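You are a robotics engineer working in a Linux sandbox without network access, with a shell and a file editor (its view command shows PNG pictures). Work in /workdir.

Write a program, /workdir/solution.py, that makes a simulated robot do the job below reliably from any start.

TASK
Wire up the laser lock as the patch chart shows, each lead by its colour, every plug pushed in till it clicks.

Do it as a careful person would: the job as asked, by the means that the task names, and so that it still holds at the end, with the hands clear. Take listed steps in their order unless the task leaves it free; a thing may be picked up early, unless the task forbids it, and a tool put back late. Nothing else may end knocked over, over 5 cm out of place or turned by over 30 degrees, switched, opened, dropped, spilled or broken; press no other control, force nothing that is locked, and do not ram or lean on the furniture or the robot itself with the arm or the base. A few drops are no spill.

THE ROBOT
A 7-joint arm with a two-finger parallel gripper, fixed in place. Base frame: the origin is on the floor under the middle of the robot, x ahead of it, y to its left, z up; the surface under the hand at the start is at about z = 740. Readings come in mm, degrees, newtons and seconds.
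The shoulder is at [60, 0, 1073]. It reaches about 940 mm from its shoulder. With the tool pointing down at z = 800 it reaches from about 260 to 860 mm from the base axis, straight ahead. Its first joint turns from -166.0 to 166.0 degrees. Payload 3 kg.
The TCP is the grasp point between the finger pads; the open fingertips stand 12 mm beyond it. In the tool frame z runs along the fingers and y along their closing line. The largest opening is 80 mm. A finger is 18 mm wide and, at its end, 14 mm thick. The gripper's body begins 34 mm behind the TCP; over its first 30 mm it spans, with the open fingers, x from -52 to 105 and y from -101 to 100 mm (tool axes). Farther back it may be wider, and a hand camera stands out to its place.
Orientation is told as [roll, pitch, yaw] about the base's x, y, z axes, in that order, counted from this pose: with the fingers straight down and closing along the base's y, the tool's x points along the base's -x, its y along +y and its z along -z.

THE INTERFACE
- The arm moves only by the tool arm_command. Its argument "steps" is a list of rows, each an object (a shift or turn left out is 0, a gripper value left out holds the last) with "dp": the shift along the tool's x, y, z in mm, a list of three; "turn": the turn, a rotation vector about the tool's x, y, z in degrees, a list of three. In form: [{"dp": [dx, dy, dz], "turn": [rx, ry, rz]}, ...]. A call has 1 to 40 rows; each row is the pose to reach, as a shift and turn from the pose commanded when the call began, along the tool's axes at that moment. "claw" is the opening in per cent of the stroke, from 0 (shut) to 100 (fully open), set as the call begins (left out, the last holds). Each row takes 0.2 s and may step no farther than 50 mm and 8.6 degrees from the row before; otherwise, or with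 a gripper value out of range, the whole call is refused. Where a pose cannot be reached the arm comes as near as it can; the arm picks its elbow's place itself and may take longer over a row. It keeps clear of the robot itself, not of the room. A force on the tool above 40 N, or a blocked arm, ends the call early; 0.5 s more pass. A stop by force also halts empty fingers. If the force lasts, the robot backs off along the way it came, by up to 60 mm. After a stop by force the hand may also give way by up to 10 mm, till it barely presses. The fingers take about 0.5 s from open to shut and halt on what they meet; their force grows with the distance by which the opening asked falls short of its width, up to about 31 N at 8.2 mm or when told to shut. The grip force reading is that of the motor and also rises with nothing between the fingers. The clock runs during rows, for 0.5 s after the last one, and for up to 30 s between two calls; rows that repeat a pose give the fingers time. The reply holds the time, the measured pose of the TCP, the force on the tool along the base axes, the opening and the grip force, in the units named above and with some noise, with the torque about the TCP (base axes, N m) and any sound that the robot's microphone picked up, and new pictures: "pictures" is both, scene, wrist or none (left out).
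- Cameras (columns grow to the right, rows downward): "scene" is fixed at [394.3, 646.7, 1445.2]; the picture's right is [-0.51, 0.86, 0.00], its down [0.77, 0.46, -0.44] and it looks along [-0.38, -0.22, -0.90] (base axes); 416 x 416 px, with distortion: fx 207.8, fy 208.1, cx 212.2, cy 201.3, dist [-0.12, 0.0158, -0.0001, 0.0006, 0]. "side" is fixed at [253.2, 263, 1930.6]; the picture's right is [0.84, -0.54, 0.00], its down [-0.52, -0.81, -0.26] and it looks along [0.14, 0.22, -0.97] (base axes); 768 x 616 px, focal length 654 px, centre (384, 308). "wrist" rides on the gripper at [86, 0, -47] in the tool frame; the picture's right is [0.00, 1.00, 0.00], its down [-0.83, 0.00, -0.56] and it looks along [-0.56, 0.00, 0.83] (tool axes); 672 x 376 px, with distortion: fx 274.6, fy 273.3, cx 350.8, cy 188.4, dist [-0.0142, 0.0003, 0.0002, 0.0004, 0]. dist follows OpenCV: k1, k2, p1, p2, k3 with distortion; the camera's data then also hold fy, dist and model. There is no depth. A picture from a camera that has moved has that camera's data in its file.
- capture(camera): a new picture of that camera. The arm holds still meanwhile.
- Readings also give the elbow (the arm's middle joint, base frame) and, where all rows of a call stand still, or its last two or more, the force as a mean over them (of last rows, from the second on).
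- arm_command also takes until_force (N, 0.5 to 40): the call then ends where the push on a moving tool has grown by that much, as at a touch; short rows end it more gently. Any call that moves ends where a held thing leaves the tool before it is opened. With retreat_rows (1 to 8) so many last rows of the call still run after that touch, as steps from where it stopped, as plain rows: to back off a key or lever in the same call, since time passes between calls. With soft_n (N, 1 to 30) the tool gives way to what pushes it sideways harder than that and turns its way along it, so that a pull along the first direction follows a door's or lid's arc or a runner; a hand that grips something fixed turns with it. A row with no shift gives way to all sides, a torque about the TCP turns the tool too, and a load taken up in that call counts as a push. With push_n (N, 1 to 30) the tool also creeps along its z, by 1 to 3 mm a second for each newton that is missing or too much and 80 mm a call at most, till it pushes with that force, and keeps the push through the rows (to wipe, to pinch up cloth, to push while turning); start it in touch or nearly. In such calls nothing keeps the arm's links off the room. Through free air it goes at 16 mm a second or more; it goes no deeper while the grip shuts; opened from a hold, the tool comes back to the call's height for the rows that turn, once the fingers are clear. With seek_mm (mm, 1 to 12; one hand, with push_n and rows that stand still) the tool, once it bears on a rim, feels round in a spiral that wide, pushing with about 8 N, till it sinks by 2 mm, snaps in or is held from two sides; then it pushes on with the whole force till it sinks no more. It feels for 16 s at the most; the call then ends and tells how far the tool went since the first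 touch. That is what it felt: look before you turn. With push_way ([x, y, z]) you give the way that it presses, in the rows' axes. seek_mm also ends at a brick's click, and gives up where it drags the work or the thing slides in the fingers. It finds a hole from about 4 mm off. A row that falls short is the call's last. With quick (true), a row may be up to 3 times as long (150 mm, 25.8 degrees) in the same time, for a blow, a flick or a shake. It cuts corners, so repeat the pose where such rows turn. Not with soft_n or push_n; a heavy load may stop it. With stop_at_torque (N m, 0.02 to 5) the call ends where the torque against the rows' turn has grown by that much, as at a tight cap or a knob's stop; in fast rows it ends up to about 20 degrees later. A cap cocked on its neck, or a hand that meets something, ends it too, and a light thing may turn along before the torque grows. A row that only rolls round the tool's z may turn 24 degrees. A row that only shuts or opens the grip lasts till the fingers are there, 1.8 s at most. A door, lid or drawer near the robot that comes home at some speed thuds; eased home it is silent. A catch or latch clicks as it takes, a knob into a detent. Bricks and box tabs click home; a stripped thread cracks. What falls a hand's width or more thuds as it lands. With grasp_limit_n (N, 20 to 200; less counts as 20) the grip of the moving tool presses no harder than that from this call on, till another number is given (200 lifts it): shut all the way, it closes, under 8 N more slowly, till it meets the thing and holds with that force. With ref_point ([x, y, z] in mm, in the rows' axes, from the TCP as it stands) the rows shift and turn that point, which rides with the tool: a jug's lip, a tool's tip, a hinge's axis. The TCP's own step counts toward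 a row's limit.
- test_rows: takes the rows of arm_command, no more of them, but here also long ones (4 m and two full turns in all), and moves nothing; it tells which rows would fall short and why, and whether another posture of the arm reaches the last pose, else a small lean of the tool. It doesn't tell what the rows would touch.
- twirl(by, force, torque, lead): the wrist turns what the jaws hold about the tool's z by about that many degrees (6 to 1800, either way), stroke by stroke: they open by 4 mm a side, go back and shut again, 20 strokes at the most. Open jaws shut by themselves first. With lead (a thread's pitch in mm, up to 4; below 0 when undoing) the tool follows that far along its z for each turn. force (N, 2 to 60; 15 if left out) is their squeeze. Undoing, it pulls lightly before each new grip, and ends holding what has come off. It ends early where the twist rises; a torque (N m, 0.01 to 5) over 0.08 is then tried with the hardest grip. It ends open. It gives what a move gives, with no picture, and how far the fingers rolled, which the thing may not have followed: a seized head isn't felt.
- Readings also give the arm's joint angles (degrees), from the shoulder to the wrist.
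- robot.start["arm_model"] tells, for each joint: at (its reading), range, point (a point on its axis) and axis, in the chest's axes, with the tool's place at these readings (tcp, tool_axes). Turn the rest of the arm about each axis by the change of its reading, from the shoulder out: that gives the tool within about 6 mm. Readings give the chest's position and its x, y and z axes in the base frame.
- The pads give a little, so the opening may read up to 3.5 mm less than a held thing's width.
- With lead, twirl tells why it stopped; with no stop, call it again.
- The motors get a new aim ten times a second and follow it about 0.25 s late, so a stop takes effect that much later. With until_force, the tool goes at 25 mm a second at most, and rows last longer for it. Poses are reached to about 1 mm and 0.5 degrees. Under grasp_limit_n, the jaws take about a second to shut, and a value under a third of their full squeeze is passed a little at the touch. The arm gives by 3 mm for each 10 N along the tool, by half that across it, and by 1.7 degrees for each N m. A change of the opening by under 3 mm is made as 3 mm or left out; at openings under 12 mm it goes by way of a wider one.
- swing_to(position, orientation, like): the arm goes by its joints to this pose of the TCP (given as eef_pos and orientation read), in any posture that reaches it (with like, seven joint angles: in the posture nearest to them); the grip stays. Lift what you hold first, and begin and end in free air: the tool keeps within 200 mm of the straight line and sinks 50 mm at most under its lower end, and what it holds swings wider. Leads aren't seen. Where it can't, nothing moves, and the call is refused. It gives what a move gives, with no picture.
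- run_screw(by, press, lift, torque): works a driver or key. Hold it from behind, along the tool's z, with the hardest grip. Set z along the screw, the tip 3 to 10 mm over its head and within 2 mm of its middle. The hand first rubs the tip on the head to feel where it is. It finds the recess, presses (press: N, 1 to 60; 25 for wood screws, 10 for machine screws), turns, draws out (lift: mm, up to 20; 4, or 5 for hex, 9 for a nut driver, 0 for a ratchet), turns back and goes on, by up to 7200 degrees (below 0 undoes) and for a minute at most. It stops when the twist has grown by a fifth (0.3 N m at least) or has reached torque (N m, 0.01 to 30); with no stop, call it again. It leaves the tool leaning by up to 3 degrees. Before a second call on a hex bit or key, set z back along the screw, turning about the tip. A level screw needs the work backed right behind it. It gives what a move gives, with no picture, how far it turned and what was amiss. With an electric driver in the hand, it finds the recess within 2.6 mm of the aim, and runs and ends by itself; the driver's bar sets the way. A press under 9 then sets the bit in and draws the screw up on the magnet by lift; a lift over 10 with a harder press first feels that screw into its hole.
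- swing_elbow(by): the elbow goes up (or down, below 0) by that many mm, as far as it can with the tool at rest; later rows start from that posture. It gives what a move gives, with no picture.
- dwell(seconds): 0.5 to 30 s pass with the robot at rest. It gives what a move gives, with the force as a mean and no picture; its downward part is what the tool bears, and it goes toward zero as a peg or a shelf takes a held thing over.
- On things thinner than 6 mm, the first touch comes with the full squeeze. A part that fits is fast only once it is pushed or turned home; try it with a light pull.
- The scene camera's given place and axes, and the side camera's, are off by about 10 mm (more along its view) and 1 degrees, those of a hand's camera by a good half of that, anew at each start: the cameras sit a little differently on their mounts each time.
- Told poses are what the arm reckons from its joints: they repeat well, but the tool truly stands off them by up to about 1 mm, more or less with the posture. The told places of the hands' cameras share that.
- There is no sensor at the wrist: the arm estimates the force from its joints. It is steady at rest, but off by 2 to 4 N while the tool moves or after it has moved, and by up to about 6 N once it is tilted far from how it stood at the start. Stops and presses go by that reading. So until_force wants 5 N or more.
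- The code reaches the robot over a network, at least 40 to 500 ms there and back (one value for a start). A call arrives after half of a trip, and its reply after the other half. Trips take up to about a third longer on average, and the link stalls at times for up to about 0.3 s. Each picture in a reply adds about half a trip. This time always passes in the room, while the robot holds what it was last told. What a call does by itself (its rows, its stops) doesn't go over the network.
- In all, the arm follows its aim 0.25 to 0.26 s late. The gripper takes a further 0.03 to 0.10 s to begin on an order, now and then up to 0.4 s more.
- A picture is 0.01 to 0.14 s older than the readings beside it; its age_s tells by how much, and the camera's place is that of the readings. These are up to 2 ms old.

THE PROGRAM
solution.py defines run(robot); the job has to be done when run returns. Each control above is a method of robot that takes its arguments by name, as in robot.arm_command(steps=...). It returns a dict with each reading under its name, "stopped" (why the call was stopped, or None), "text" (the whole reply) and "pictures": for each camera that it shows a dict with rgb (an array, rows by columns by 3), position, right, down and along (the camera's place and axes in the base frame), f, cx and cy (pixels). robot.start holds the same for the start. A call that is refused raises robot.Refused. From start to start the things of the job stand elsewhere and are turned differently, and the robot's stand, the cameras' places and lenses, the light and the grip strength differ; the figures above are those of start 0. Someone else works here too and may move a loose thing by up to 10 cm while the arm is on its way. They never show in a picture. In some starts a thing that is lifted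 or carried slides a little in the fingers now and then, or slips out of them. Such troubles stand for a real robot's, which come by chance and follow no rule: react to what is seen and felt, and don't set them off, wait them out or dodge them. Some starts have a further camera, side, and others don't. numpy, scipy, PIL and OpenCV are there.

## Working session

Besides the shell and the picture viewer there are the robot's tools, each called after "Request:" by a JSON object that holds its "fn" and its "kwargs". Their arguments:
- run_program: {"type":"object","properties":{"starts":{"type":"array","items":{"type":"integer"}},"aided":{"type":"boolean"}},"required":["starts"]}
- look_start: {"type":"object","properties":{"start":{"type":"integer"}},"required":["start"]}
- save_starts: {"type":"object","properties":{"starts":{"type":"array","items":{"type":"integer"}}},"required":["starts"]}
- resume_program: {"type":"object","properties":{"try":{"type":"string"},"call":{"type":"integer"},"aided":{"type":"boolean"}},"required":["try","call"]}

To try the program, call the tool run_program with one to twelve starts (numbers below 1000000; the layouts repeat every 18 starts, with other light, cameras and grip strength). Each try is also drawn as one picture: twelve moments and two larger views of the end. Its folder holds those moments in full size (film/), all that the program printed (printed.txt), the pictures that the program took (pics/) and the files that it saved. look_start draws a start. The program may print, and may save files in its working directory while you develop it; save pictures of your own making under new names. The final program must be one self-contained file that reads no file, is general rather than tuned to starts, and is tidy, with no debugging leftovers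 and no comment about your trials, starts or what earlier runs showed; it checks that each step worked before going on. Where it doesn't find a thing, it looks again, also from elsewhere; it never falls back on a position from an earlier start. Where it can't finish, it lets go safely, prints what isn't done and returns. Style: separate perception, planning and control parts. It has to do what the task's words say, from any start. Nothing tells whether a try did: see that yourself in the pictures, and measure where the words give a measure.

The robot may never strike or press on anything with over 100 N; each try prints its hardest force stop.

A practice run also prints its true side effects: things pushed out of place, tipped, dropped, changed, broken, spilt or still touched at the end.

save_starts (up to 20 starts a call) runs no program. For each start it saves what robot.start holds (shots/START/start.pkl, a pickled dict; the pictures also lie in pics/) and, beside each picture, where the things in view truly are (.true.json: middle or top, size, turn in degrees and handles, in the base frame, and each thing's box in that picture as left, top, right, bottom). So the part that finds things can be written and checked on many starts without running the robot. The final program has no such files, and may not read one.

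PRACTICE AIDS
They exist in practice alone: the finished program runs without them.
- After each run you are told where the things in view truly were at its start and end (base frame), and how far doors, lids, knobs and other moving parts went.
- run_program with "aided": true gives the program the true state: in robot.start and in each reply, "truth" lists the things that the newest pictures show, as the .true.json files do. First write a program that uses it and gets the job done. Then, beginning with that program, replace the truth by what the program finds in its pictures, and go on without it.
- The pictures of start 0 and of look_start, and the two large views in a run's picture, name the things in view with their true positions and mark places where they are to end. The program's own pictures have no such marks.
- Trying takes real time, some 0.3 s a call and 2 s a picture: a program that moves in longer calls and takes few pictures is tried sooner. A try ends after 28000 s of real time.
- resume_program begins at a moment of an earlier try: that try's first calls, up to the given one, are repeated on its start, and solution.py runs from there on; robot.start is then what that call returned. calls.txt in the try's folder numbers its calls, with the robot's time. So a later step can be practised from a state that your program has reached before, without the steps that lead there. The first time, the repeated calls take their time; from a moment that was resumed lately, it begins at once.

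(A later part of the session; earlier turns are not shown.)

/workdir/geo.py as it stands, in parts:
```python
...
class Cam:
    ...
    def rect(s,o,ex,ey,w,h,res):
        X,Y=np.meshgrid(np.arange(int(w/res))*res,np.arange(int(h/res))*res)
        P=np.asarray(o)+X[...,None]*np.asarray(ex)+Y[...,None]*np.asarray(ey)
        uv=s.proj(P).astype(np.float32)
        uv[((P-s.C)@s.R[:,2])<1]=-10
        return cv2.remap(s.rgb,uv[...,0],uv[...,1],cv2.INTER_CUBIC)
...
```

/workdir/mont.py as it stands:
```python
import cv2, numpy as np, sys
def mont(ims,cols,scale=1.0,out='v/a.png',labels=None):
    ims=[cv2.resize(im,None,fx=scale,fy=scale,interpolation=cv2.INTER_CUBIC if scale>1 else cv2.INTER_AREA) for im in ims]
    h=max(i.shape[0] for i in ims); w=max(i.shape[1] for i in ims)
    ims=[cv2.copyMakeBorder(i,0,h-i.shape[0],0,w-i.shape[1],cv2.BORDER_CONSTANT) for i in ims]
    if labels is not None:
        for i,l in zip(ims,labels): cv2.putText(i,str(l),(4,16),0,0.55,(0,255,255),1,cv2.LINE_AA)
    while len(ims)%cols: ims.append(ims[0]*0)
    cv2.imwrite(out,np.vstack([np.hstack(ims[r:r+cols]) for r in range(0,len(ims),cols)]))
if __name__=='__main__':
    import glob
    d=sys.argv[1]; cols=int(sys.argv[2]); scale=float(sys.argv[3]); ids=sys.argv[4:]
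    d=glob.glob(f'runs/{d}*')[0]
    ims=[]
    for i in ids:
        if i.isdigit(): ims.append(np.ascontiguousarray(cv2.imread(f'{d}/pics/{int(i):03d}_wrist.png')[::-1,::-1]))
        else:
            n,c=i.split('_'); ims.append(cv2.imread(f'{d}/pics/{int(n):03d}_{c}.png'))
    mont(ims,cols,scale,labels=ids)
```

Request:
{"fn": "run_program", "kwargs": {"starts": [0,18,36,54,72], "aided": true}}

```text
start 0: the program ran to its end; ended at 81 s after 40 calls; force stops 0; side effects: none; picture: runs/009_start0/film.png
truly, at the start (base frame, mm): red coaxial lead middle [522.0, 391.0, 743.0]; red plug middle [346.0, 382.0, 746.0], turned -86.0 degrees; red plug middle [698.0, 399.0, 746.0], turned 92.0 degrees; yellow coaxial lead middle [520.0, 430.0, 743.0]; yellow plug middle [344.0, 431.0, 746.0], turned 90.0 degrees; yellow plug middle [696.0, 431.0, 746.0], turned -89.0 degrees; green coaxial lead middle [-16.0, 516.0, 744.0]; green plug middle [-188.0, 478.0, 746.0], turned -78.0 degrees; green plug middle [157.0, 551.0, 746.0], turned 103.0 degrees; white coaxial lead middle [561.0, 474.0, 743.0]; white plug middle [384.0, 470.0, 746.0], turned -89.0 degrees; white plug middle [737.0, 475.0, 746.0], turned 90.0 degrees; blue coaxial lead middle [81.0, 381.0, 743.0]; blue plug middle [-95.0, 392.0, 746.0], turned -93.0 degrees; blue plug middle [257.0, 368.0, 746.0], turned 85.0 degrees; purple coaxial lead middle [518.0, 558.0, 743.0]
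truly, at the end (base frame, mm): red coaxial lead middle [47.0, 509.0, 756.0]; red plug middle [-49.0, 591.0, 780.0], turned 180.0 degrees; red plug middle [137.0, 586.0, 778.0], turned 173.0 degrees; yellow coaxial lead middle [520.0, 430.0, 743.0]; yellow plug middle [344.0, 431.0, 746.0], turned 90.0 degrees; yellow plug middle [696.0, 431.0, 746.0], turned -89.0 degrees; green coaxial lead middle [-16.0, 516.0, 744.0]; green plug middle [-188.0, 478.0, 746.0], turned -78.0 degrees; green plug middle [157.0, 551.0, 746.0], turned 103.0 degrees; white coaxial lead middle [561.0, 474.0, 743.0]; white plug middle [384.0, 470.0, 746.0], turned -89.0 degrees; white plug middle [737.0, 475.0, 746.0], turned 90.0 degrees; blue coaxial lead middle [81.0, 381.0, 743.0]; blue plug middle [-95.0, 392.0, 746.0], turned -93.0 degrees; blue plug middle [257.0, 368.0, 746.0], turned 85.0 degrees; purple coaxial lead middle [518.0, 558.0, 743.0]
variant 20 4 10 200 1 -48.85
swing dq 237.0 sim 6.4 wall 4.8 qerr [-2.5  0.1  2.4  0.1 -0.7 -0.3  0.5] [ 0.3 -0.3 -0.2]
grip 11.1 [355.7, 382.9, 758.2] [0.9, 2.2, 0.7] 11.5 None  [35, 31, 14, 128, 11, 37, -146]
target [207. 405.   0.] 151.343217275132
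350 [([207.0, 385.0, 769.0], 147.0, 5)] [40, -24, 28, 138, 18, 64, -93]
335 [([206.0, 426.0, 762.0], 147.0, 18)] [42, -22, 34, 137, 19, 61, -87]
300 [([193.0, 428.0, 754.0], 146.0, 56)] [44, -15, 41, 137, 18, 54, -78]
250 [([254.0, 425.0, 751.0], 117.0, 68)] [45, -5, 46, 137, 15, 44, -71]
190 [([242.0, 428.0, 747.0], 75.0, 90)] [49, 9, 47, 137, 0, 29, -37]
130 [([231.0, 427.0, 747.0], 79.0, 90)] [73, 18, 24, 137, -24, 13, 15]
90 [([227.0, 426.0, 747.0], 79.0, 90)] [97, 23, -1, 135, -40, 3, 46]
pre [([-49.0, 574.0, 781.0], 179.0, 90), ([229.0, 429.0, 747.0], 78.0, 90)] [-48.85       564.6        792.35449274]
push 40.6 [-48.9, 582.0, 791.8] [1.2, -11.6, 2.9] 11.5 snap  [96, 33, 0, 126, -39, 3, 45]
[([-49.0, 591.0, 780.0], 179.0, 90), ([228.0, 430.0, 747.0], 75.0, 90)]
swing dq 65.0 sim 2.6 wall 1.7 qerr [-2.8 -0.1  2.9 -0.  -0.6  0.1  0.6] [ 0.6 -0.2  0.3]
trail [([228.0, 430.0, 747.0], 75.0, 90)]
swing dq 129.0 sim 4.5 wall 3.1 qerr [-1.  -0.1  0.9  0.1 -0.5 -0.3  0.6] [ 0.1  0.  -0.2]
grip 57.6 [218.2, 433.0, 759.3] [0.7, 0.2, 7.1] 11.5 None  [106, 30, -30, 141, -21, 15, 114]
[68, 22, 10, 141, -13, -2, 0]
pre [([-49.0, 591.0, 780.0], 180.0, 90), ([138.0, 574.0, 779.0], 178.0, 91)] [137.2        564.6        792.35449274]
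push 72.1 [137.3, 578.7, 789.8] [-1.0, -21.6, 2.4] 11.5 None  [73, 32, 7, 130, -13, 0, 1]
[([-49.0, 591.0, 780.0], 180.0, 90), ([137.0, 586.0, 778.0], 173.0, 94)]
swing dq 66.0 sim 2.6 wall 2.1 qerr [-1.4  0.2  1.4 -0.1 -0.1  0.2  0.3] [ 0.2 -0.2 -0.7]
wall 129.86732363700867

start 18: the program ran to its end; ended at 68 s after 40 calls; force stops 0; side effects: none; picture: runs/009_start18/film.png
truly, at the start (base frame, mm): red coaxial lead middle [522.0, 391.0, 743.0]; red plug middle [346.0, 382.0, 746.0], turned -86.0 degrees; red plug middle [698.0, 399.0, 746.0], turned 92.0 degrees; yellow coaxial lead middle [520.0, 430.0, 743.0]; yellow plug middle [344.0, 431.0, 746.0], turned 90.0 degrees; yellow plug middle [696.0, 431.0, 746.0], turned -89.0 degrees; green coaxial lead middle [-16.0, 516.0, 744.0]; green plug middle [-188.0, 478.0, 746.0], turned -78.0 degrees; green plug middle [157.0, 551.0, 746.0], turned 103.0 degrees; white coaxial lead middle [561.0, 474.0, 743.0]; white plug middle [384.0, 470.0, 746.0], turned -89.0 degrees; white plug middle [737.0, 475.0, 746.0], turned 90.0 degrees; blue coaxial lead middle [81.0, 381.0, 743.0]; blue plug middle [-95.0, 392.0, 746.0], turned -93.0 degrees; blue plug middle [257.0, 368.0, 746.0], turned 85.0 degrees; purple coaxial lead middle [518.0, 558.0, 743.0]
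truly, at the end (base frame, mm): red coaxial lead middle [47.0, 511.0, 758.0]; red plug middle [-49.0, 591.0, 780.0], turned 179.0 degrees; red plug middle [137.0, 591.0, 780.0], turned -180.0 degrees; yellow coaxial lead middle [520.0, 430.0, 743.0]; yellow plug middle [344.0, 431.0, 746.0], turned 90.0 degrees; yellow plug middle [696.0, 431.0, 746.0], turned -89.0 degrees; green coaxial lead middle [-16.0, 516.0, 744.0]; green plug middle [-188.0, 478.0, 746.0], turned -78.0 degrees; green plug middle [157.0, 551.0, 746.0], turned 103.0 degrees; white coaxial lead middle [561.0, 474.0, 743.0]; white plug middle [384.0, 470.0, 746.0], turned -89.0 degrees; white plug middle [737.0, 475.0, 746.0], turned 90.0 degrees; blue coaxial lead middle [81.0, 381.0, 743.0]; blue plug middle [-95.0, 392.0, 746.0], turned -93.0 degrees; blue plug middle [257.0, 368.0, 746.0], turned 85.0 degrees; purple coaxial lead middle [518.0, 558.0, 743.0]
variant 25 4 10 160 1 -48.85
swing dq 221.0 sim 6.0 wall 4.5 qerr [ 1.8 -0.  -1.9 -0.2  0.7  0.2 -0.4] [0.  0.2 0.1]
grip 9.9 [355.9, 383.1, 758.4] [-0.4, -0.6, -0.2] 11.5 None  [33, 33, 14, 125, 13, 43, -149]
target [234. 445.   0.] 160.53159224357861
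350 [([195.0, 429.0, 776.0], 153.0, 12)] [37, -15, 31, 130, 14, 64, -100]
335 [([167.0, 433.0, 762.0], 153.0, 17)] [39, -14, 35, 131, 15, 61, -94]
300 [([211.0, 488.0, 754.0], 147.0, 56)] [42, -10, 41, 132, 14, 55, -85]
250 [([271.0, 507.0, 751.0], 131.0, 68)] [44, -1, 46, 133, 12, 46, -79]
190 [([271.0, 505.0, 750.0], 120.0, 69)] [51, 10, 45, 136, 0, 30, -45]
130 [([241.0, 501.0, 747.0], 94.0, 90)] [74, 18, 23, 137, -21, 13, 11]
90 [([241.0, 501.0, 747.0], 92.0, 90)] [117, 25, -21, 137, -40, -8, 50]
pre [([-49.0, 575.0, 781.0], -177.0, 91), ([246.0, 499.0, 747.0], 96.0, 90)] [-48.85      564.6       792.6792578]
push 35.0 [-48.4, 580.7, 791.7] [1.5, -15.9, 2.5] 11.5 snap  [110, 34, -15, 128, -38, -7, 49]
[([-49.0, 591.0, 780.0], 179.0, 90), ([247.0, 498.0, 747.0], 92.0, 90)]
swing dq 72.0 sim 2.5 wall 1.9 qerr [ 0.6  0.1 -0.7 -0.1  0.4  0.1 -0.4] [ 0.3 -0.1 -0.4]
trail [([247.0, 498.0, 747.0], 92.0, 90)]
swing dq 100.0 sim 3.3 wall 2.5 qerr [-0.3 -0.2  0.2  0.2 -1.1 -0.3  0.9] [-0.8  0.   0. ]
grip 49.0 [236.7, 497.7, 758.4] [0.8, -1.4, 0.0] 11.5 None  [118, 42, -39, 133, -1, 10, 86]
[69, 23, 12, 143, -2, -10, -9]
pre [([-49.0, 591.0, 780.0], 179.0, 90), ([137.0, 576.0, 781.0], 178.0, 90)] [137.2       564.6       792.6792578]
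push 60.7 [137.3, 580.7, 791.7] [-1.6, -16.1, 1.2] 11.5 snap  [73, 33, 8, 132, -1, -9, -9]
[([-49.0, 591.0, 780.0], 179.0, 90), ([137.0, 591.0, 780.0], -180.0, 89)]
swing dq 74.0 sim 2.5 wall 1.3 qerr [-2.4 -0.   2.5  0.1 -0.5 -0.3  0.4] [ 0.   0.3 -0.7]
wall 106.38985800743103

start 36: the program ran to its end; ended at 70 s after 40 calls; force stops 0; side effects: none; picture: runs/009_start36/film.png
truly, at the start (base frame, mm): red coaxial lead middle [522.0, 391.0, 743.0]; red plug middle [346.0, 382.0, 746.0], turned -86.0 degrees; red plug middle [698.0, 399.0, 746.0], turned 92.0 degrees; yellow coaxial lead middle [520.0, 430.0, 743.0]; yellow plug middle [344.0, 431.0, 746.0], turned 90.0 degrees; yellow plug middle [696.0, 431.0, 746.0], turned -89.0 degrees; green coaxial lead middle [-16.0, 516.0, 744.0]; green plug middle [-188.0, 478.0, 746.0], turned -78.0 degrees; green plug middle [157.0, 551.0, 746.0], turned 103.0 degrees; white coaxial lead middle [561.0, 474.0, 743.0]; white plug middle [384.0, 470.0, 746.0], turned -89.0 degrees; white plug middle [737.0, 475.0, 746.0], turned 90.0 degrees; blue coaxial lead middle [81.0, 381.0, 743.0]; blue plug middle [-95.0, 392.0, 746.0], turned -93.0 degrees; blue plug middle [257.0, 368.0, 746.0], turned 85.0 degrees; purple coaxial lead middle [518.0, 558.0, 743.0]
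truly, at the end (base frame, mm): red coaxial lead middle [34.0, 517.0, 760.0]; red plug middle [137.0, 591.0, 780.0], turned 176.0 degrees; red plug middle [-49.0, 591.0, 780.0], turned -178.0 degrees; yellow coaxial lead middle [520.0, 430.0, 743.0]; yellow plug middle [344.0, 431.0, 746.0], turned 90.0 degrees; yellow plug middle [696.0, 431.0, 746.0], turned -89.0 degrees; green coaxial lead middle [-16.0, 516.0, 744.0]; green plug middle [-188.0, 478.0, 746.0], turned -78.0 degrees; green plug middle [157.0, 551.0, 746.0], turned 103.0 degrees; white coaxial lead middle [561.0, 474.0, 743.0]; white plug middle [384.0, 470.0, 746.0], turned -89.0 degrees; white plug middle [737.0, 475.0, 746.0], turned 90.0 degrees; blue coaxial lead middle [80.0, 381.0, 743.0]; blue plug middle [-95.0, 392.0, 746.0], turned -93.0 degrees; blue plug middle [256.0, 367.0, 746.0], turned 84.0 degrees; purple coaxial lead middle [518.0, 558.0, 743.0]
variant 20 3 10 230 1 137.2
swing dq 162.0 sim 4.6 wall 2.3 qerr [-1.7  0.1  1.8  0.  -0.6 -0.3  0.5] [0.1 0.4 0.1]
grip 8.6 [355.8, 382.7, 756.8] [0.8, 0.1, 1.2] 11.5 None  [35, 31, 14, 128, 11, 37, -146]
target [367. 375.   0.] 143.48537947614724
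350 [([336.0, 339.0, 774.0], 135.0, 12)] [30, -12, 21, 129, 11, 64, -98]
335 [([383.0, 392.0, 762.0], 140.0, 17)] [32, -12, 24, 130, 11, 61, -93]
300 [([370.0, 397.0, 754.0], 136.0, 56)] [36, -8, 30, 132, 11, 55, -85]
250 [([411.0, 387.0, 750.0], 115.0, 68)] [38, -1, 33, 133, 11, 46, -80]
190 [([423.0, 381.0, 750.0], 108.0, 68)] [42, 8, 34, 136, 6, 32, -57]
130 [([392.0, 391.0, 747.0], 70.0, 90)] [55, 17, 24, 138, -4, 12, -20]
90 [([394.0, 390.0, 747.0], 71.0, 90)] [71, 23, 9, 139, -8, -1, -4]
pre [([137.0, 575.0, 781.0], -179.0, 90), ([397.0, 392.0, 747.0], 69.0, 90)] [137.2        564.6        791.35449274]
push 33.7 [137.4, 581.5, 791.0] [-1.4, -15.5, 3.8] 11.5 snap  [74, 32, 6, 130, -8, -1, -3]
[([137.0, 591.0, 780.0], 174.0, 89), ([396.0, 393.0, 747.0], 65.0, 90)]
swing dq 67.0 sim 2.4 wall 2.0 qerr [-2.3 -0.3  2.6  0.2 -0.9  0.   0.7] [ 0.1 -0.7  0.1]
trail [([396.0, 393.0, 747.0], 65.0, 90)]
swing dq 121.0 sim 3.9 wall 2.8 qerr [-3.1 -0.9  2.9 -0.1 -2.5  0.3  1.7] [-0.1 -0.   0.2]
grip 48.9 [386.8, 397.1, 756.7] [0.6, -0.9, 0.9] 11.5 None  [88, 36, -32, 134, -8, 14, 94]
[106, 22, -8, 138, -30, 0, 39]
pre [([137.0, 591.0, 780.0], 176.0, 89), ([-49.0, 575.0, 781.0], 179.0, 90)] [-48.85       564.6        791.35449274]
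push 62.4 [-48.6, 580.6, 790.8] [0.3, -16.2, 5.7] 11.5 snap  [102, 33, -5, 127, -29, 1, 37]
[([137.0, 591.0, 780.0], 176.0, 89), ([-49.0, 591.0, 780.0], -178.0, 89)]
swing dq 66.0 sim 2.4 wall 1.9 qerr [-2.7 -0.1  2.9  0.2 -0.5 -0.3  0.4] [ 0.4 -0.1 -0.1]
wall 114.66114735603333

start 54: the program ran to its end; ended at 74 s after 40 calls; force stops 0; side effects: none; picture: runs/009_start54/film.png
truly, at the start (base frame, mm): red coaxial lead middle [522.0, 391.0, 743.0]; red plug middle [346.0, 382.0, 746.0], turned -86.0 degrees; red plug middle [698.0, 399.0, 746.0], turned 92.0 degrees; yellow coaxial lead middle [520.0, 430.0, 743.0]; yellow plug middle [344.0, 431.0, 746.0], turned 90.0 degrees; yellow plug middle [696.0, 431.0, 746.0], turned -89.0 degrees; green coaxial lead middle [-16.0, 516.0, 744.0]; green plug middle [-188.0, 478.0, 746.0], turned -78.0 degrees; green plug middle [157.0, 551.0, 746.0], turned 103.0 degrees; white coaxial lead middle [561.0, 473.0, 743.0]; white plug middle [385.0, 470.0, 746.0], turned -89.0 degrees; white plug middle [737.0, 475.0, 746.0], turned 90.0 degrees; blue coaxial lead middle [81.0, 381.0, 743.0]; blue plug middle [-95.0, 392.0, 746.0], turned -93.0 degrees; blue plug middle [257.0, 368.0, 746.0], turned 85.0 degrees; purple coaxial lead middle [518.0, 558.0, 743.0]
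truly, at the end (base frame, mm): red coaxial lead middle [47.0, 504.0, 750.0]; red plug middle [138.0, 591.0, 780.0], turned -174.0 degrees; red plug middle [-103.0, 547.0, 747.0], turned 47.0 degrees; yellow coaxial lead middle [520.0, 430.0, 743.0]; yellow plug middle [344.0, 431.0, 746.0], turned 90.0 degrees; yellow plug middle [696.0, 431.0, 746.0], turned -89.0 degrees; green coaxial lead middle [-16.0, 516.0, 744.0]; green plug middle [-188.0, 477.0, 747.0], turned -78.0 degrees; green plug middle [156.0, 557.0, 747.0], turned 103.0 degrees; white coaxial lead middle [561.0, 473.0, 743.0]; white plug middle [385.0, 470.0, 746.0], turned -89.0 degrees; white plug middle [737.0, 475.0, 746.0], turned 90.0 degrees; blue coaxial lead middle [81.0, 381.0, 743.0]; blue plug middle [-95.0, 392.0, 746.0], turned -93.0 degrees; blue plug middle [257.0, 368.0, 746.0], turned 85.0 degrees; purple coaxial lead middle [518.0, 558.0, 743.0]
variant 18 4 11 190 -1 137.2
swing dq 220.0 sim 6.0 wall 3.5 qerr [-1.  -0.   1.   0.1 -0.3 -0.3  0. ] [-0.1  0.1 -0.4]
grip 10.3 [356.9, 382.3, 758.1] [0.4, 0.8, 0.3] 12.0 None  [35, 31, 14, 129, 9, 35, -145]
target [-126.  415.    0.] 26.24465427033615
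350 [([-182.0, 402.0, 772.0], 26.0, 7)] [105, -17, 8, 134, -3, 62, 87]
335 [([-120.0, 412.0, 760.0], 32.0, 32)] [101, -15, 5, 135, -4, 60, 82]
300 [([-104.0, 424.0, 755.0], -6.0, 55)] [97, -10, 2, 135, -6, 54, 75]
250 [([-96.0, 426.0, 747.0], -57.0, 90)] [93, -3, 0, 136, -10, 44, 74]
190 [([-95.0, 426.0, 747.0], -70.0, 93)] [89, 6, -2, 137, -13, 30, 52]
130 [([-95.0, 426.0, 747.0], -70.0, 93)] [83, 15, 0, 139, -6, 11, 11]
90 [([-95.0, 426.0, 747.0], -69.0, 93)] [71, 23, 9, 138, -5, 2, -6]
pre [([137.0, 574.0, 781.0], -162.0, 93), ([-97.0, 425.0, 747.0], -77.0, 92)] [137.2        563.6        792.19383114]
push 41.0 [137.8, 581.4, 791.1] [0.7, -10.6, 0.3] 11.8 snap  [75, 32, 6, 129, -6, 2, -5]
[([138.0, 591.0, 780.0], -173.0, 91), ([-97.0, 425.0, 747.0], -76.0, 92)]
swing dq 63.0 sim 2.3 wall 1.9 qerr [-3.4  0.   3.9  0.  -1.  -0.1  1. ] [-0.2 -0.3  0.4]
trail [([-97.0, 425.0, 747.0], -76.0, 92)]
swing dq 132.0 sim 4.1 wall 3.1 qerr [-6.4  0.2  6.2  0.1 -1.1 -0.2  0.9] [ 0.6  0.4 -0.2]
grip 56.0 [-86.3, 427.7, 757.9] [0.1, 0.4, -1.4] 11.6 None  [85, 27, 21, 142, 34, 16, -122]
[124, 24, -17, 138, 23, 3, -4]
pre [([138.0, 591.0, 780.0], -174.0, 91), ([-48.0, 582.0, 782.0], 65.0, 100)] [-48.85       563.6        792.19383114]
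push 67.2 [-48.7, 574.6, 792.5] [0.0, -0.6, 0.1] 0.0 None stopped in row 6: the held thing left the tool; the commande [117, 33, -12, 128, 24, 2, -6]
[([138.0, 591.0, 780.0], -174.0, 91), ([-103.0, 547.0, 747.0], 47.0, 90)]
swing dq 63.0 sim 2.3 wall 1.8 qerr [-0.8 -0.   0.8  0.1 -0.2 -0.1 -0.1] [ 0.5  0.  -0.3]
wall 133.85321927070618

start 72: the program ran to its end; ended at 90 s after 40 calls; force stops 0; side effects: none; picture: runs/009_start72/film.png
truly, at the start (base frame, mm): red coaxial lead middle [522.0, 391.0, 743.0]; red plug middle [346.0, 382.0, 746.0], turned -86.0 degrees; red plug middle [698.0, 399.0, 746.0], turned 92.0 degrees; yellow coaxial lead middle [520.0, 430.0, 743.0]; yellow plug middle [344.0, 431.0, 746.0], turned 90.0 degrees; yellow plug middle [696.0, 431.0, 746.0], turned -89.0 degrees; green coaxial lead middle [-16.0, 516.0, 744.0]; green plug middle [-188.0, 478.0, 746.0], turned -78.0 degrees; green plug middle [157.0, 551.0, 746.0], turned 103.0 degrees; white coaxial lead middle [561.0, 474.0, 743.0]; white plug middle [384.0, 470.0, 746.0], turned -89.0 degrees; white plug middle [737.0, 475.0, 746.0], turned 90.0 degrees; blue coaxial lead middle [81.0, 381.0, 743.0]; blue plug middle [-95.0, 392.0, 746.0], turned -93.0 degrees; blue plug middle [257.0, 368.0, 746.0], turned 85.0 degrees; purple coaxial lead middle [518.0, 558.0, 743.0]
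truly, at the end (base frame, mm): red coaxial lead middle [353.0, 509.0, 761.0]; red plug middle [434.0, 591.0, 781.0], turned 159.0 degrees; red plug middle [258.0, 591.0, 780.0], turned -1.0 degrees; yellow coaxial lead middle [520.0, 430.0, 743.0]; yellow plug middle [344.0, 431.0, 746.0], turned 90.0 degrees; yellow plug middle [696.0, 431.0, 746.0], turned -89.0 degrees; green coaxial lead middle [-16.0, 516.0, 744.0]; green plug middle [-188.0, 478.0, 746.0], turned -78.0 degrees; green plug middle [157.0, 551.0, 746.0], turned 103.0 degrees; white coaxial lead middle [568.0, 471.0, 743.0]; white plug middle [392.0, 460.0, 747.0], turned -83.0 degrees; white plug middle [744.0, 475.0, 747.0], turned 92.0 degrees; blue coaxial lead middle [81.0, 381.0, 743.0]; blue plug middle [-95.0, 392.0, 746.0], turned -93.0 degrees; blue plug middle [257.0, 368.0, 746.0], turned 85.0 degrees; purple coaxial lead middle [518.0, 558.0, 743.0]
variant 20 4 10 190 -1 434.2
swing dq 156.0 sim 4.6 wall 3.3 qerr [-0.9  0.1  0.8 -0.1 -0.   0.  -0. ] [ 0.3 -0.3 -0.4]
grip 9.7 [356.0, 382.6, 757.6] [-3.2, -0.8, -1.4] 11.6 None  [35, 31, 13, 128, 12, 37, -147]
target [171. 415.   0.] 26.24465427033615
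350 [([178.0, 398.0, 771.0], 30.0, 6)] [18, -33, 50, 137, 25, 64, 27]
335 [([161.0, 428.0, 763.0], 27.0, 15)] [10, -23, 55, 133, 19, 58, 28]
300 [([196.0, 436.0, 754.0], 43.0, 57)] [-1, -5, 64, 127, 2, 51, 36]
250 [([146.0, 415.0, 750.0], 21.0, 68)] [3, 16, 60, 122, -26, 46, 53]
190 [([133.0, 411.0, 750.0], 58.0, 68)] [8, 30, 52, 117, -40, 40, 39]
130 [([157.0, 427.0, 747.0], 110.0, 90)] [5, 44, 52, 112, -51, 33, 9]
90 [([157.0, 434.0, 747.0], 103.0, 90)] [4, 53, 51, 110, -55, 27, -5]
pre [([434.0, 575.0, 781.0], 180.0, 90), ([164.0, 438.0, 747.0], 102.0, 90)] [434.2        564.6        792.35449274]
push 44.9 [434.3, 581.4, 792.4] [-4.4, -13.0, 1.9] 11.5 snap  [11, 60, 47, 100, -57, 28, -4]
[([435.0, 591.0, 781.0], 156.0, 88), ([164.0, 438.0, 747.0], 100.0, 90)]
swing dq 95.0 sim 3.9 wall 3.1 qerr [-3.1 -0.2  3.1  0.2 -0.4 -0.2  0.4] [ 0.3 -0.1 -0.1]
trail [([164.0, 438.0, 747.0], 100.0, 90)]
swing dq 127.0 sim 4.9 wall 3.5 qerr [ 0.6 -0.1 -0.6  0.  -0.   0.   0. ] [ 0.4 -0.   0.2]
grip 64.6 [173.7, 439.6, 758.1] [-1.1, -0.1, 0.2] 11.5 None  [56, 28, 16, 136, 21, 29, -139]
[66, 25, 7, 132, 36, 5, -54]
pre [([434.0, 591.0, 781.0], 158.0, 88), ([257.0, 575.0, 781.0], 0.0, 89)] [257.2        564.6        792.35449274]
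push 80.6 [257.6, 581.0, 791.9] [-1.2, -14.7, 1.1] 11.5 snap  [71, 35, 4, 122, 35, 6, -51]
[([434.0, 591.0, 781.0], 159.0, 88), ([258.0, 591.0, 780.0], -1.0, 89)]
swing dq 64.0 sim 2.7 wall 2.0 qerr [ 1.7  0.2 -2.2 -0.   1.1 -0.2 -0.6] [0.3 0.2 0.1]
wall 147.07207131385803
```

```bash
cd /workdir && cat > t7.py <<'E'
import pickle,numpy as np,glob
from mont import mont
ims=[];lab=[]
for st in (0,18,36,54):
    L=pickle.load(open(f'runs/009_start{st}/log.pkl','rb'))
    W=[(i,r) for i,r in enumerate(L) if i and 'wrist' in r.get('pictures',{})]
    for k in (1,2,5,6,7):
        i,r=W[k]; im=r['pictures']['wrist']['rgb'][::-1,::-1,::-1]
        ims.append(np.ascontiguousarray((255*(im[10:190,230:410]/255.)**0.75).astype(np.uint8))); lab.append(f'{st}:{i}')
mont(ims,5,2.2,labels=lab)
E
python3 t7.py
```

```text
(no output)
```

View /workdir/v/a.png

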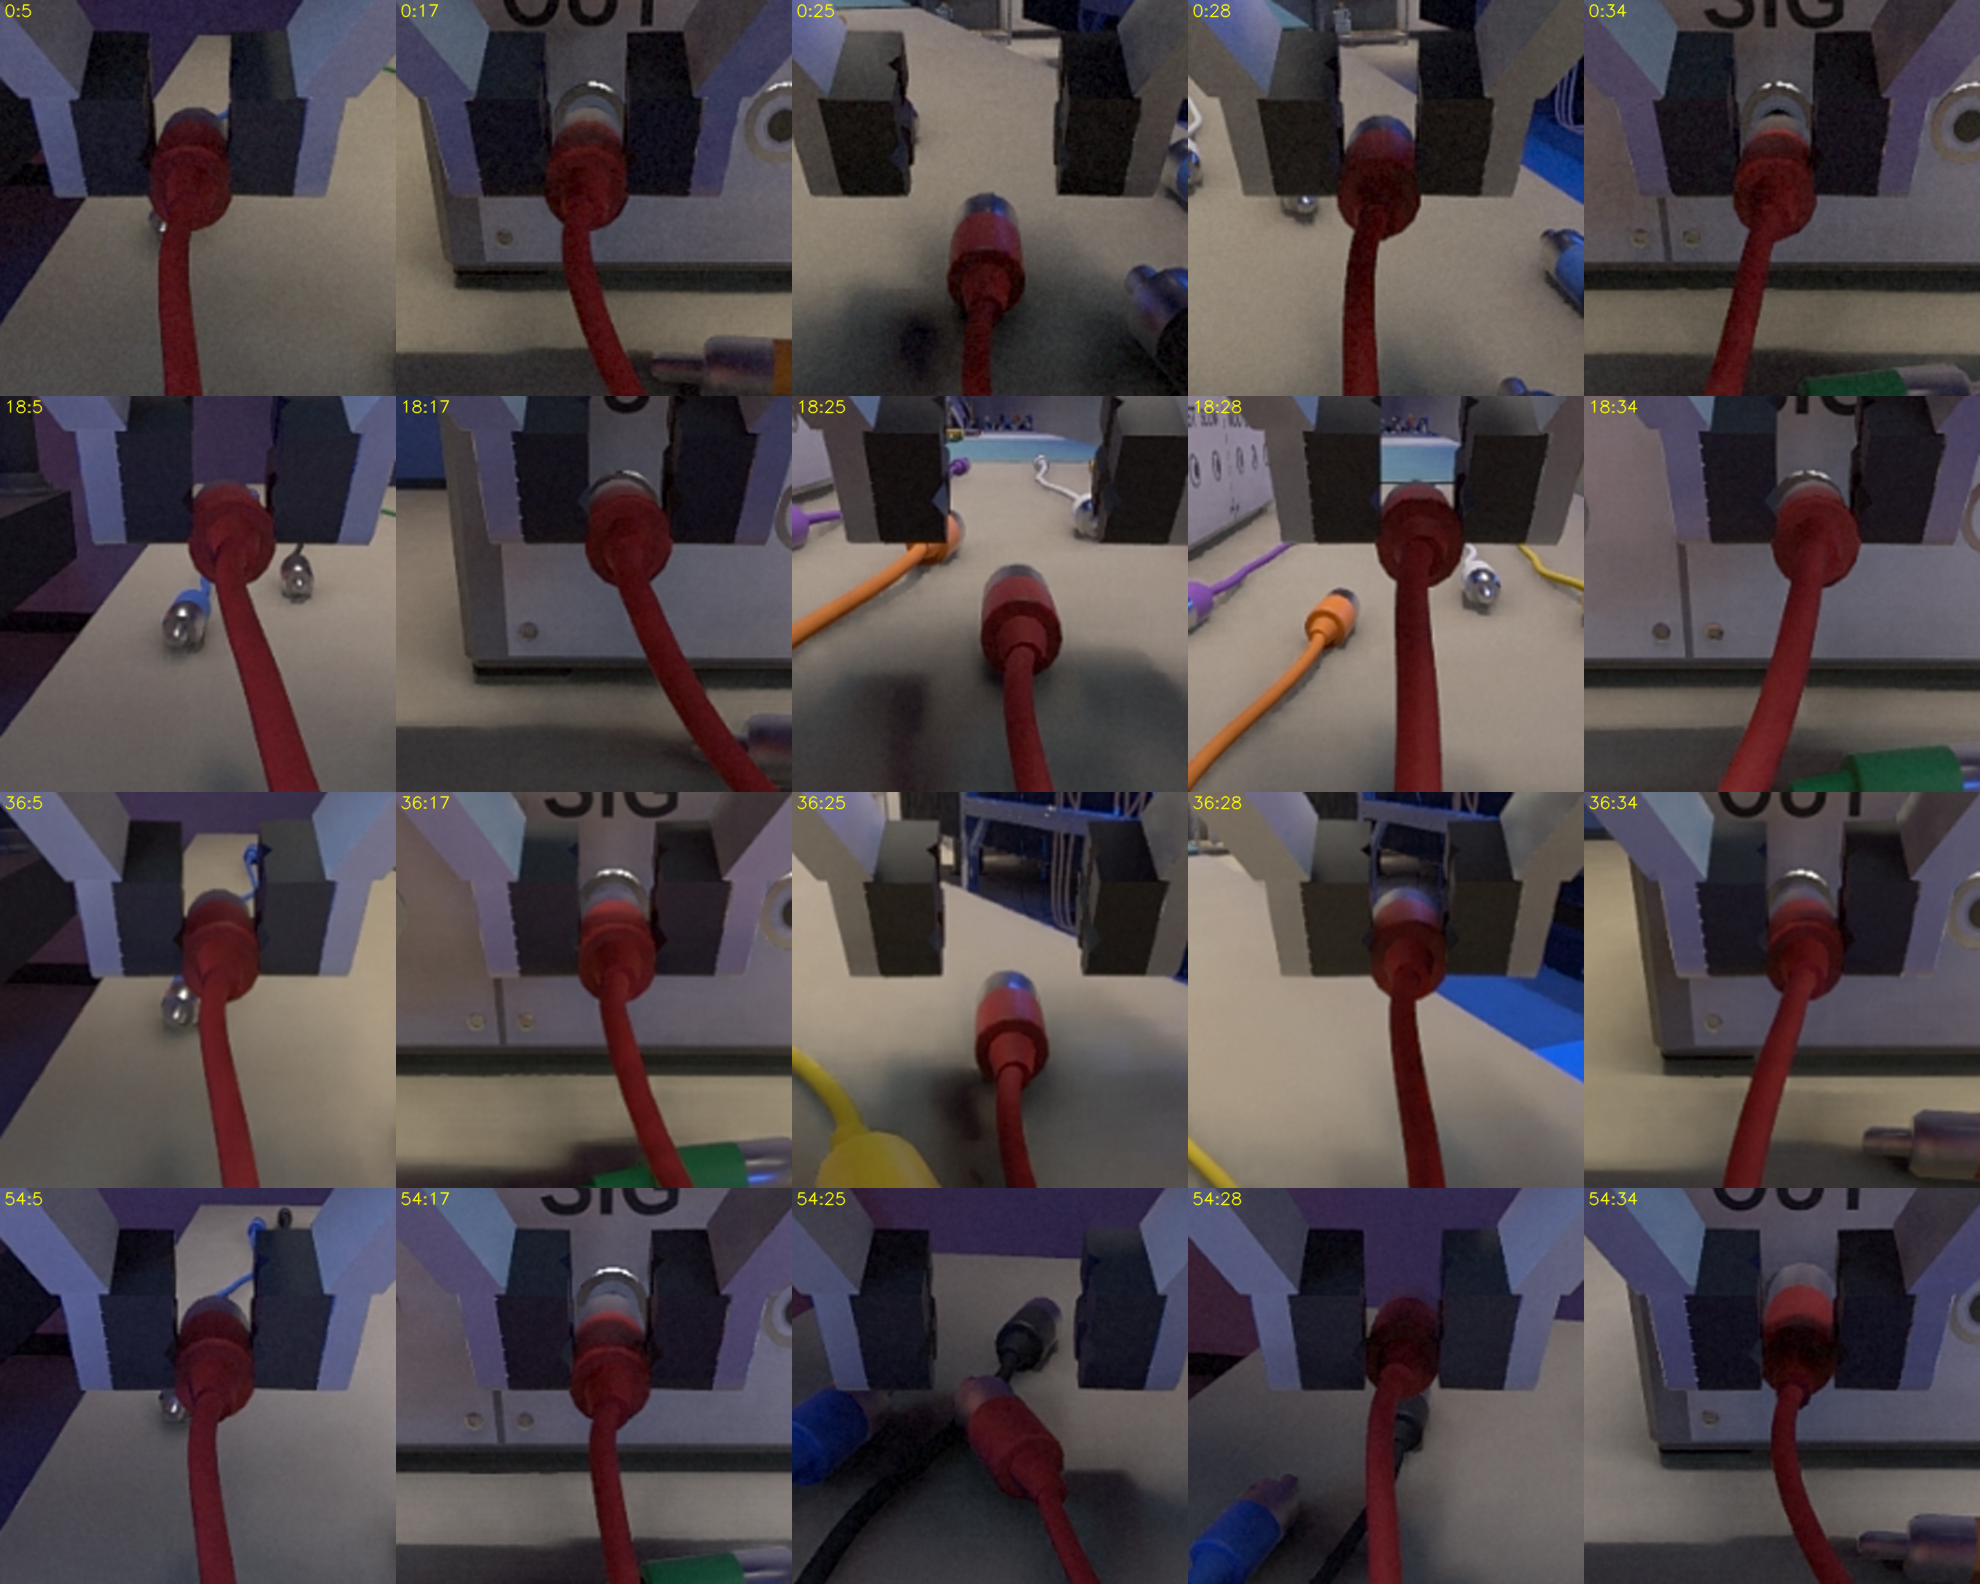

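```bash
cd /workdir && df -h . | tail -1; ls runs/009_start0 runs/009_start0/pics | head -30; cat runs/009_start0/pics/001_wrist.json; head -5 runs/009_start0/calls.txt
python3 -c "
import pickle,numpy as np
from mont import mont
ims=[]
for i in (2,7,10):
    s=pickle.load(open(f'shots/{i}/start.pkl','rb')); ims.append(np.ascontiguousarray(s['pictures']['side']['rgb'][...,::-1])); 
for i in (2,7,10):
    s=pickle.load(open(f'shots/{i}/start.pkl','rb')); ims.append(np.ascontiguousarray(s['pictures']['scene']['rgb'][...,::-1])); 
mont(ims,3,0.85)"
```

```text
/dev/vda        252G  1.9G   80G   3% /
runs/009_start0:
calls.txt
film
film.png
log.pkl
pics
printed.txt
solution.py

runs/009_start0/pics:
000_scene.json
000_scene.png
000_side.json
000_side.png
000_wrist.json
000_wrist.png
003_wrist.json
003_wrist.png
006_wrist.json
006_wrist.png
012_scene.json
012_scene.png
013_scene.json
013_scene.png
014_scene.json
014_scene.png
015_scene.json
015_scene.png
016_scene.json
016_scene.png
1 6.4 s swing_to
2 7.9 s arm_command
3 9.4 s arm_command
4 11.1 s arm_command
5 12.1 s arm_commandcat: runs/009_start0/pics/001_wrist.json: No such file or directory
```

View /workdir/v/a.png

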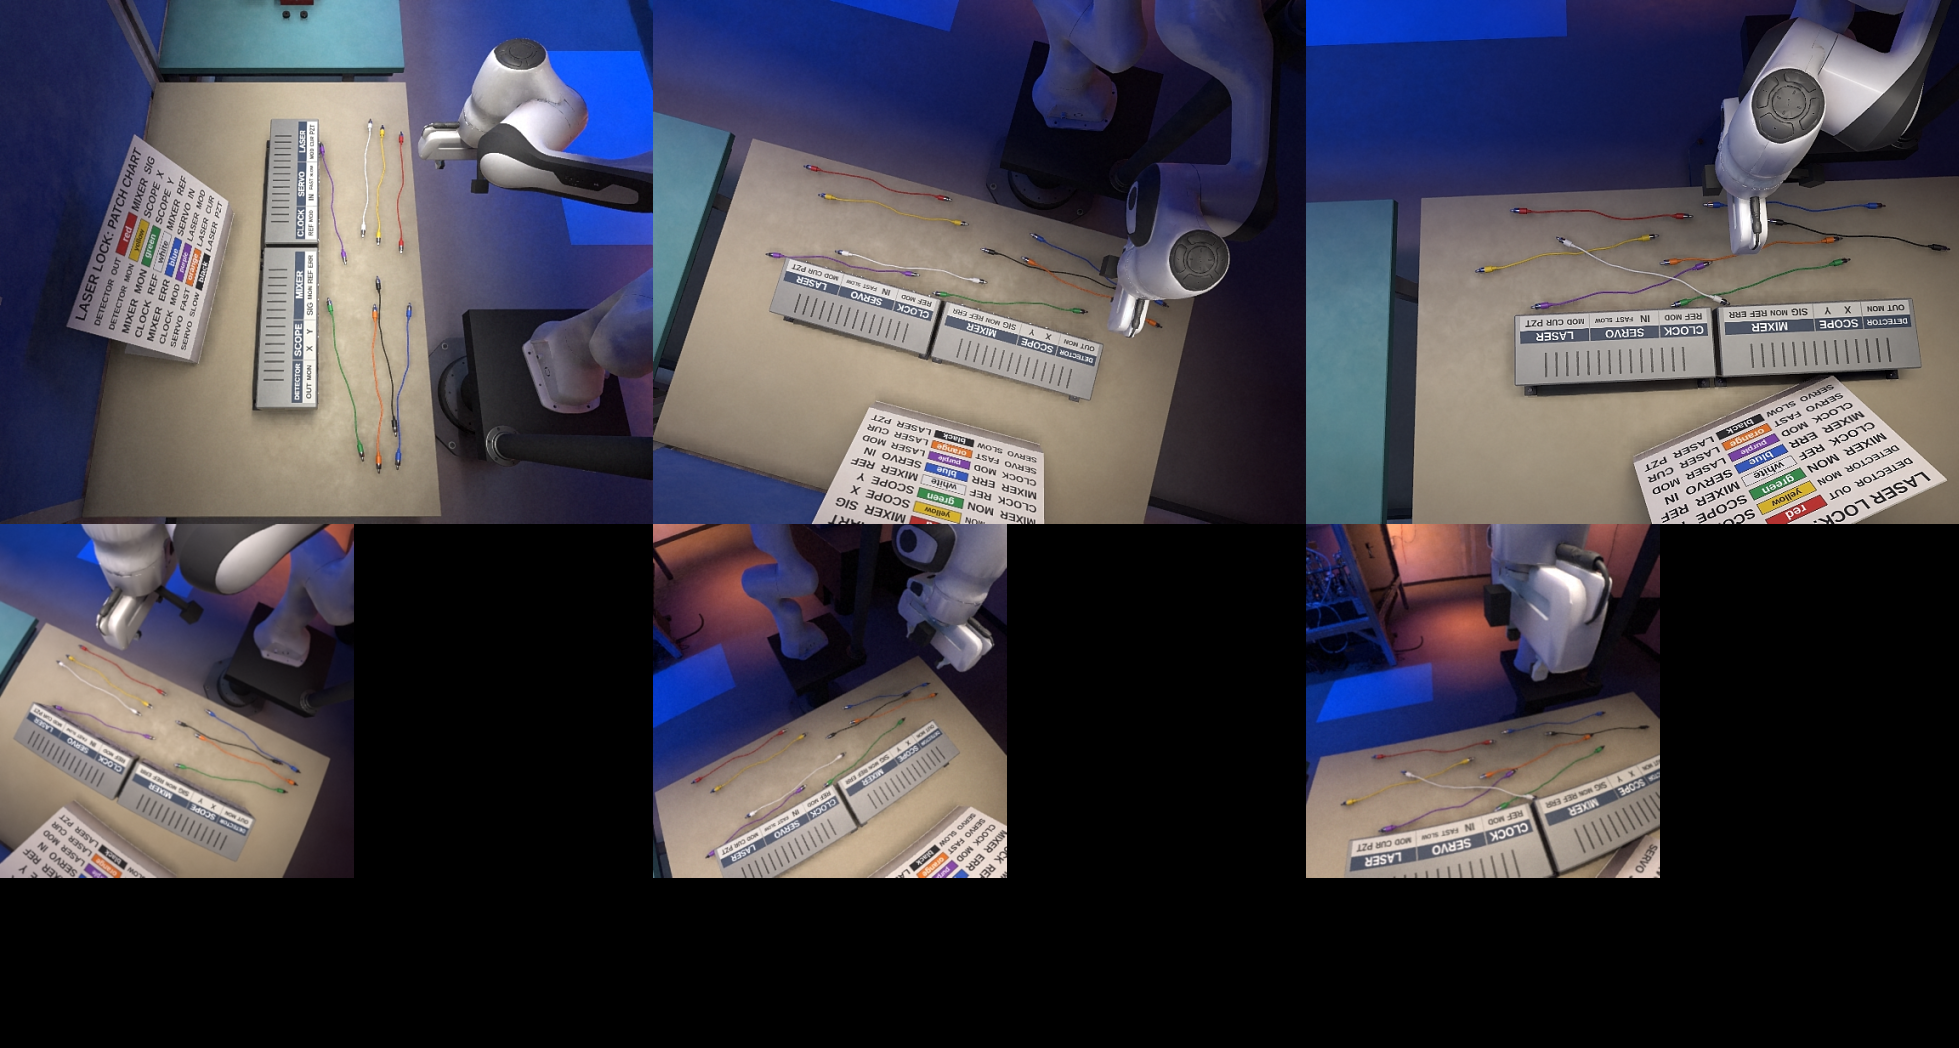

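```bash
cd /workdir && cat runs/009_start0/pics/003_wrist.json; python3 -c "
from geo import *
from mont import mont
ims=[]
for i in (0,2,5,7,13,20,23,25):
    s=pickle.load(open(f'shots/{i}/start.pkl','rb'))
    print(i,s['pictures']['scene']['position'],s['pictures']['side']['position'])
    for c in ('side','scene'):
      im=Cam(s['pictures'][c]).rect([-300,400,740],[1,0,0],[0,-1,0],800,800,2.5)[...,::-1]
      im=np.ascontiguousarray((255*(im/255.)**0.5).astype(np.uint8))
      cv2.circle(im,(int(360/2.5),160),3,(0,0,255),-1)
      ims.append(im)
mont(ims,6,1,labels=np.repeat((0,2,5,7,13,20,23,25),2))"
```

```text
{"position": [452.1, 390.3, 787.4], "right": [0.0716, -0.9974, -0.0002], "down": [-0.5816, -0.0419, 0.8124], "along": [-0.8103, -0.058, -0.5831], "f": 274.6, "cx": 350.8, "cy": 188.4, "fy": 273.3, "dist": [-0.0142, 0.0003, 0.0002, 0.0004, 0], "model": "radial", "age_s": 0.044}0 [ 394.3  646.7 1445.2] [ 253.2  263.  1930.6]
2 [ 221.3  497.2 1444. ] [-130.8  584.8 1859.2]
5 [  54.7  491.7 1447.2] [ 312.4  -41.3 2235.2]
7 [ 216.5  644.  1445.4] [ 121.5  606.6 1927.4]
13 [ 223.   496.4 1284.5] [ 699.8   21.2 1825.9]
20 [ 220.9  644.4 1444.8] [ 328.8  683.2 1918.4]
23 [  54.2  638.9 1289.4] [ 421.7 -180.3 1857. ]
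25 [ 218.6  644.1 1445. ] [ 184.8  618.6 1926.1]
```

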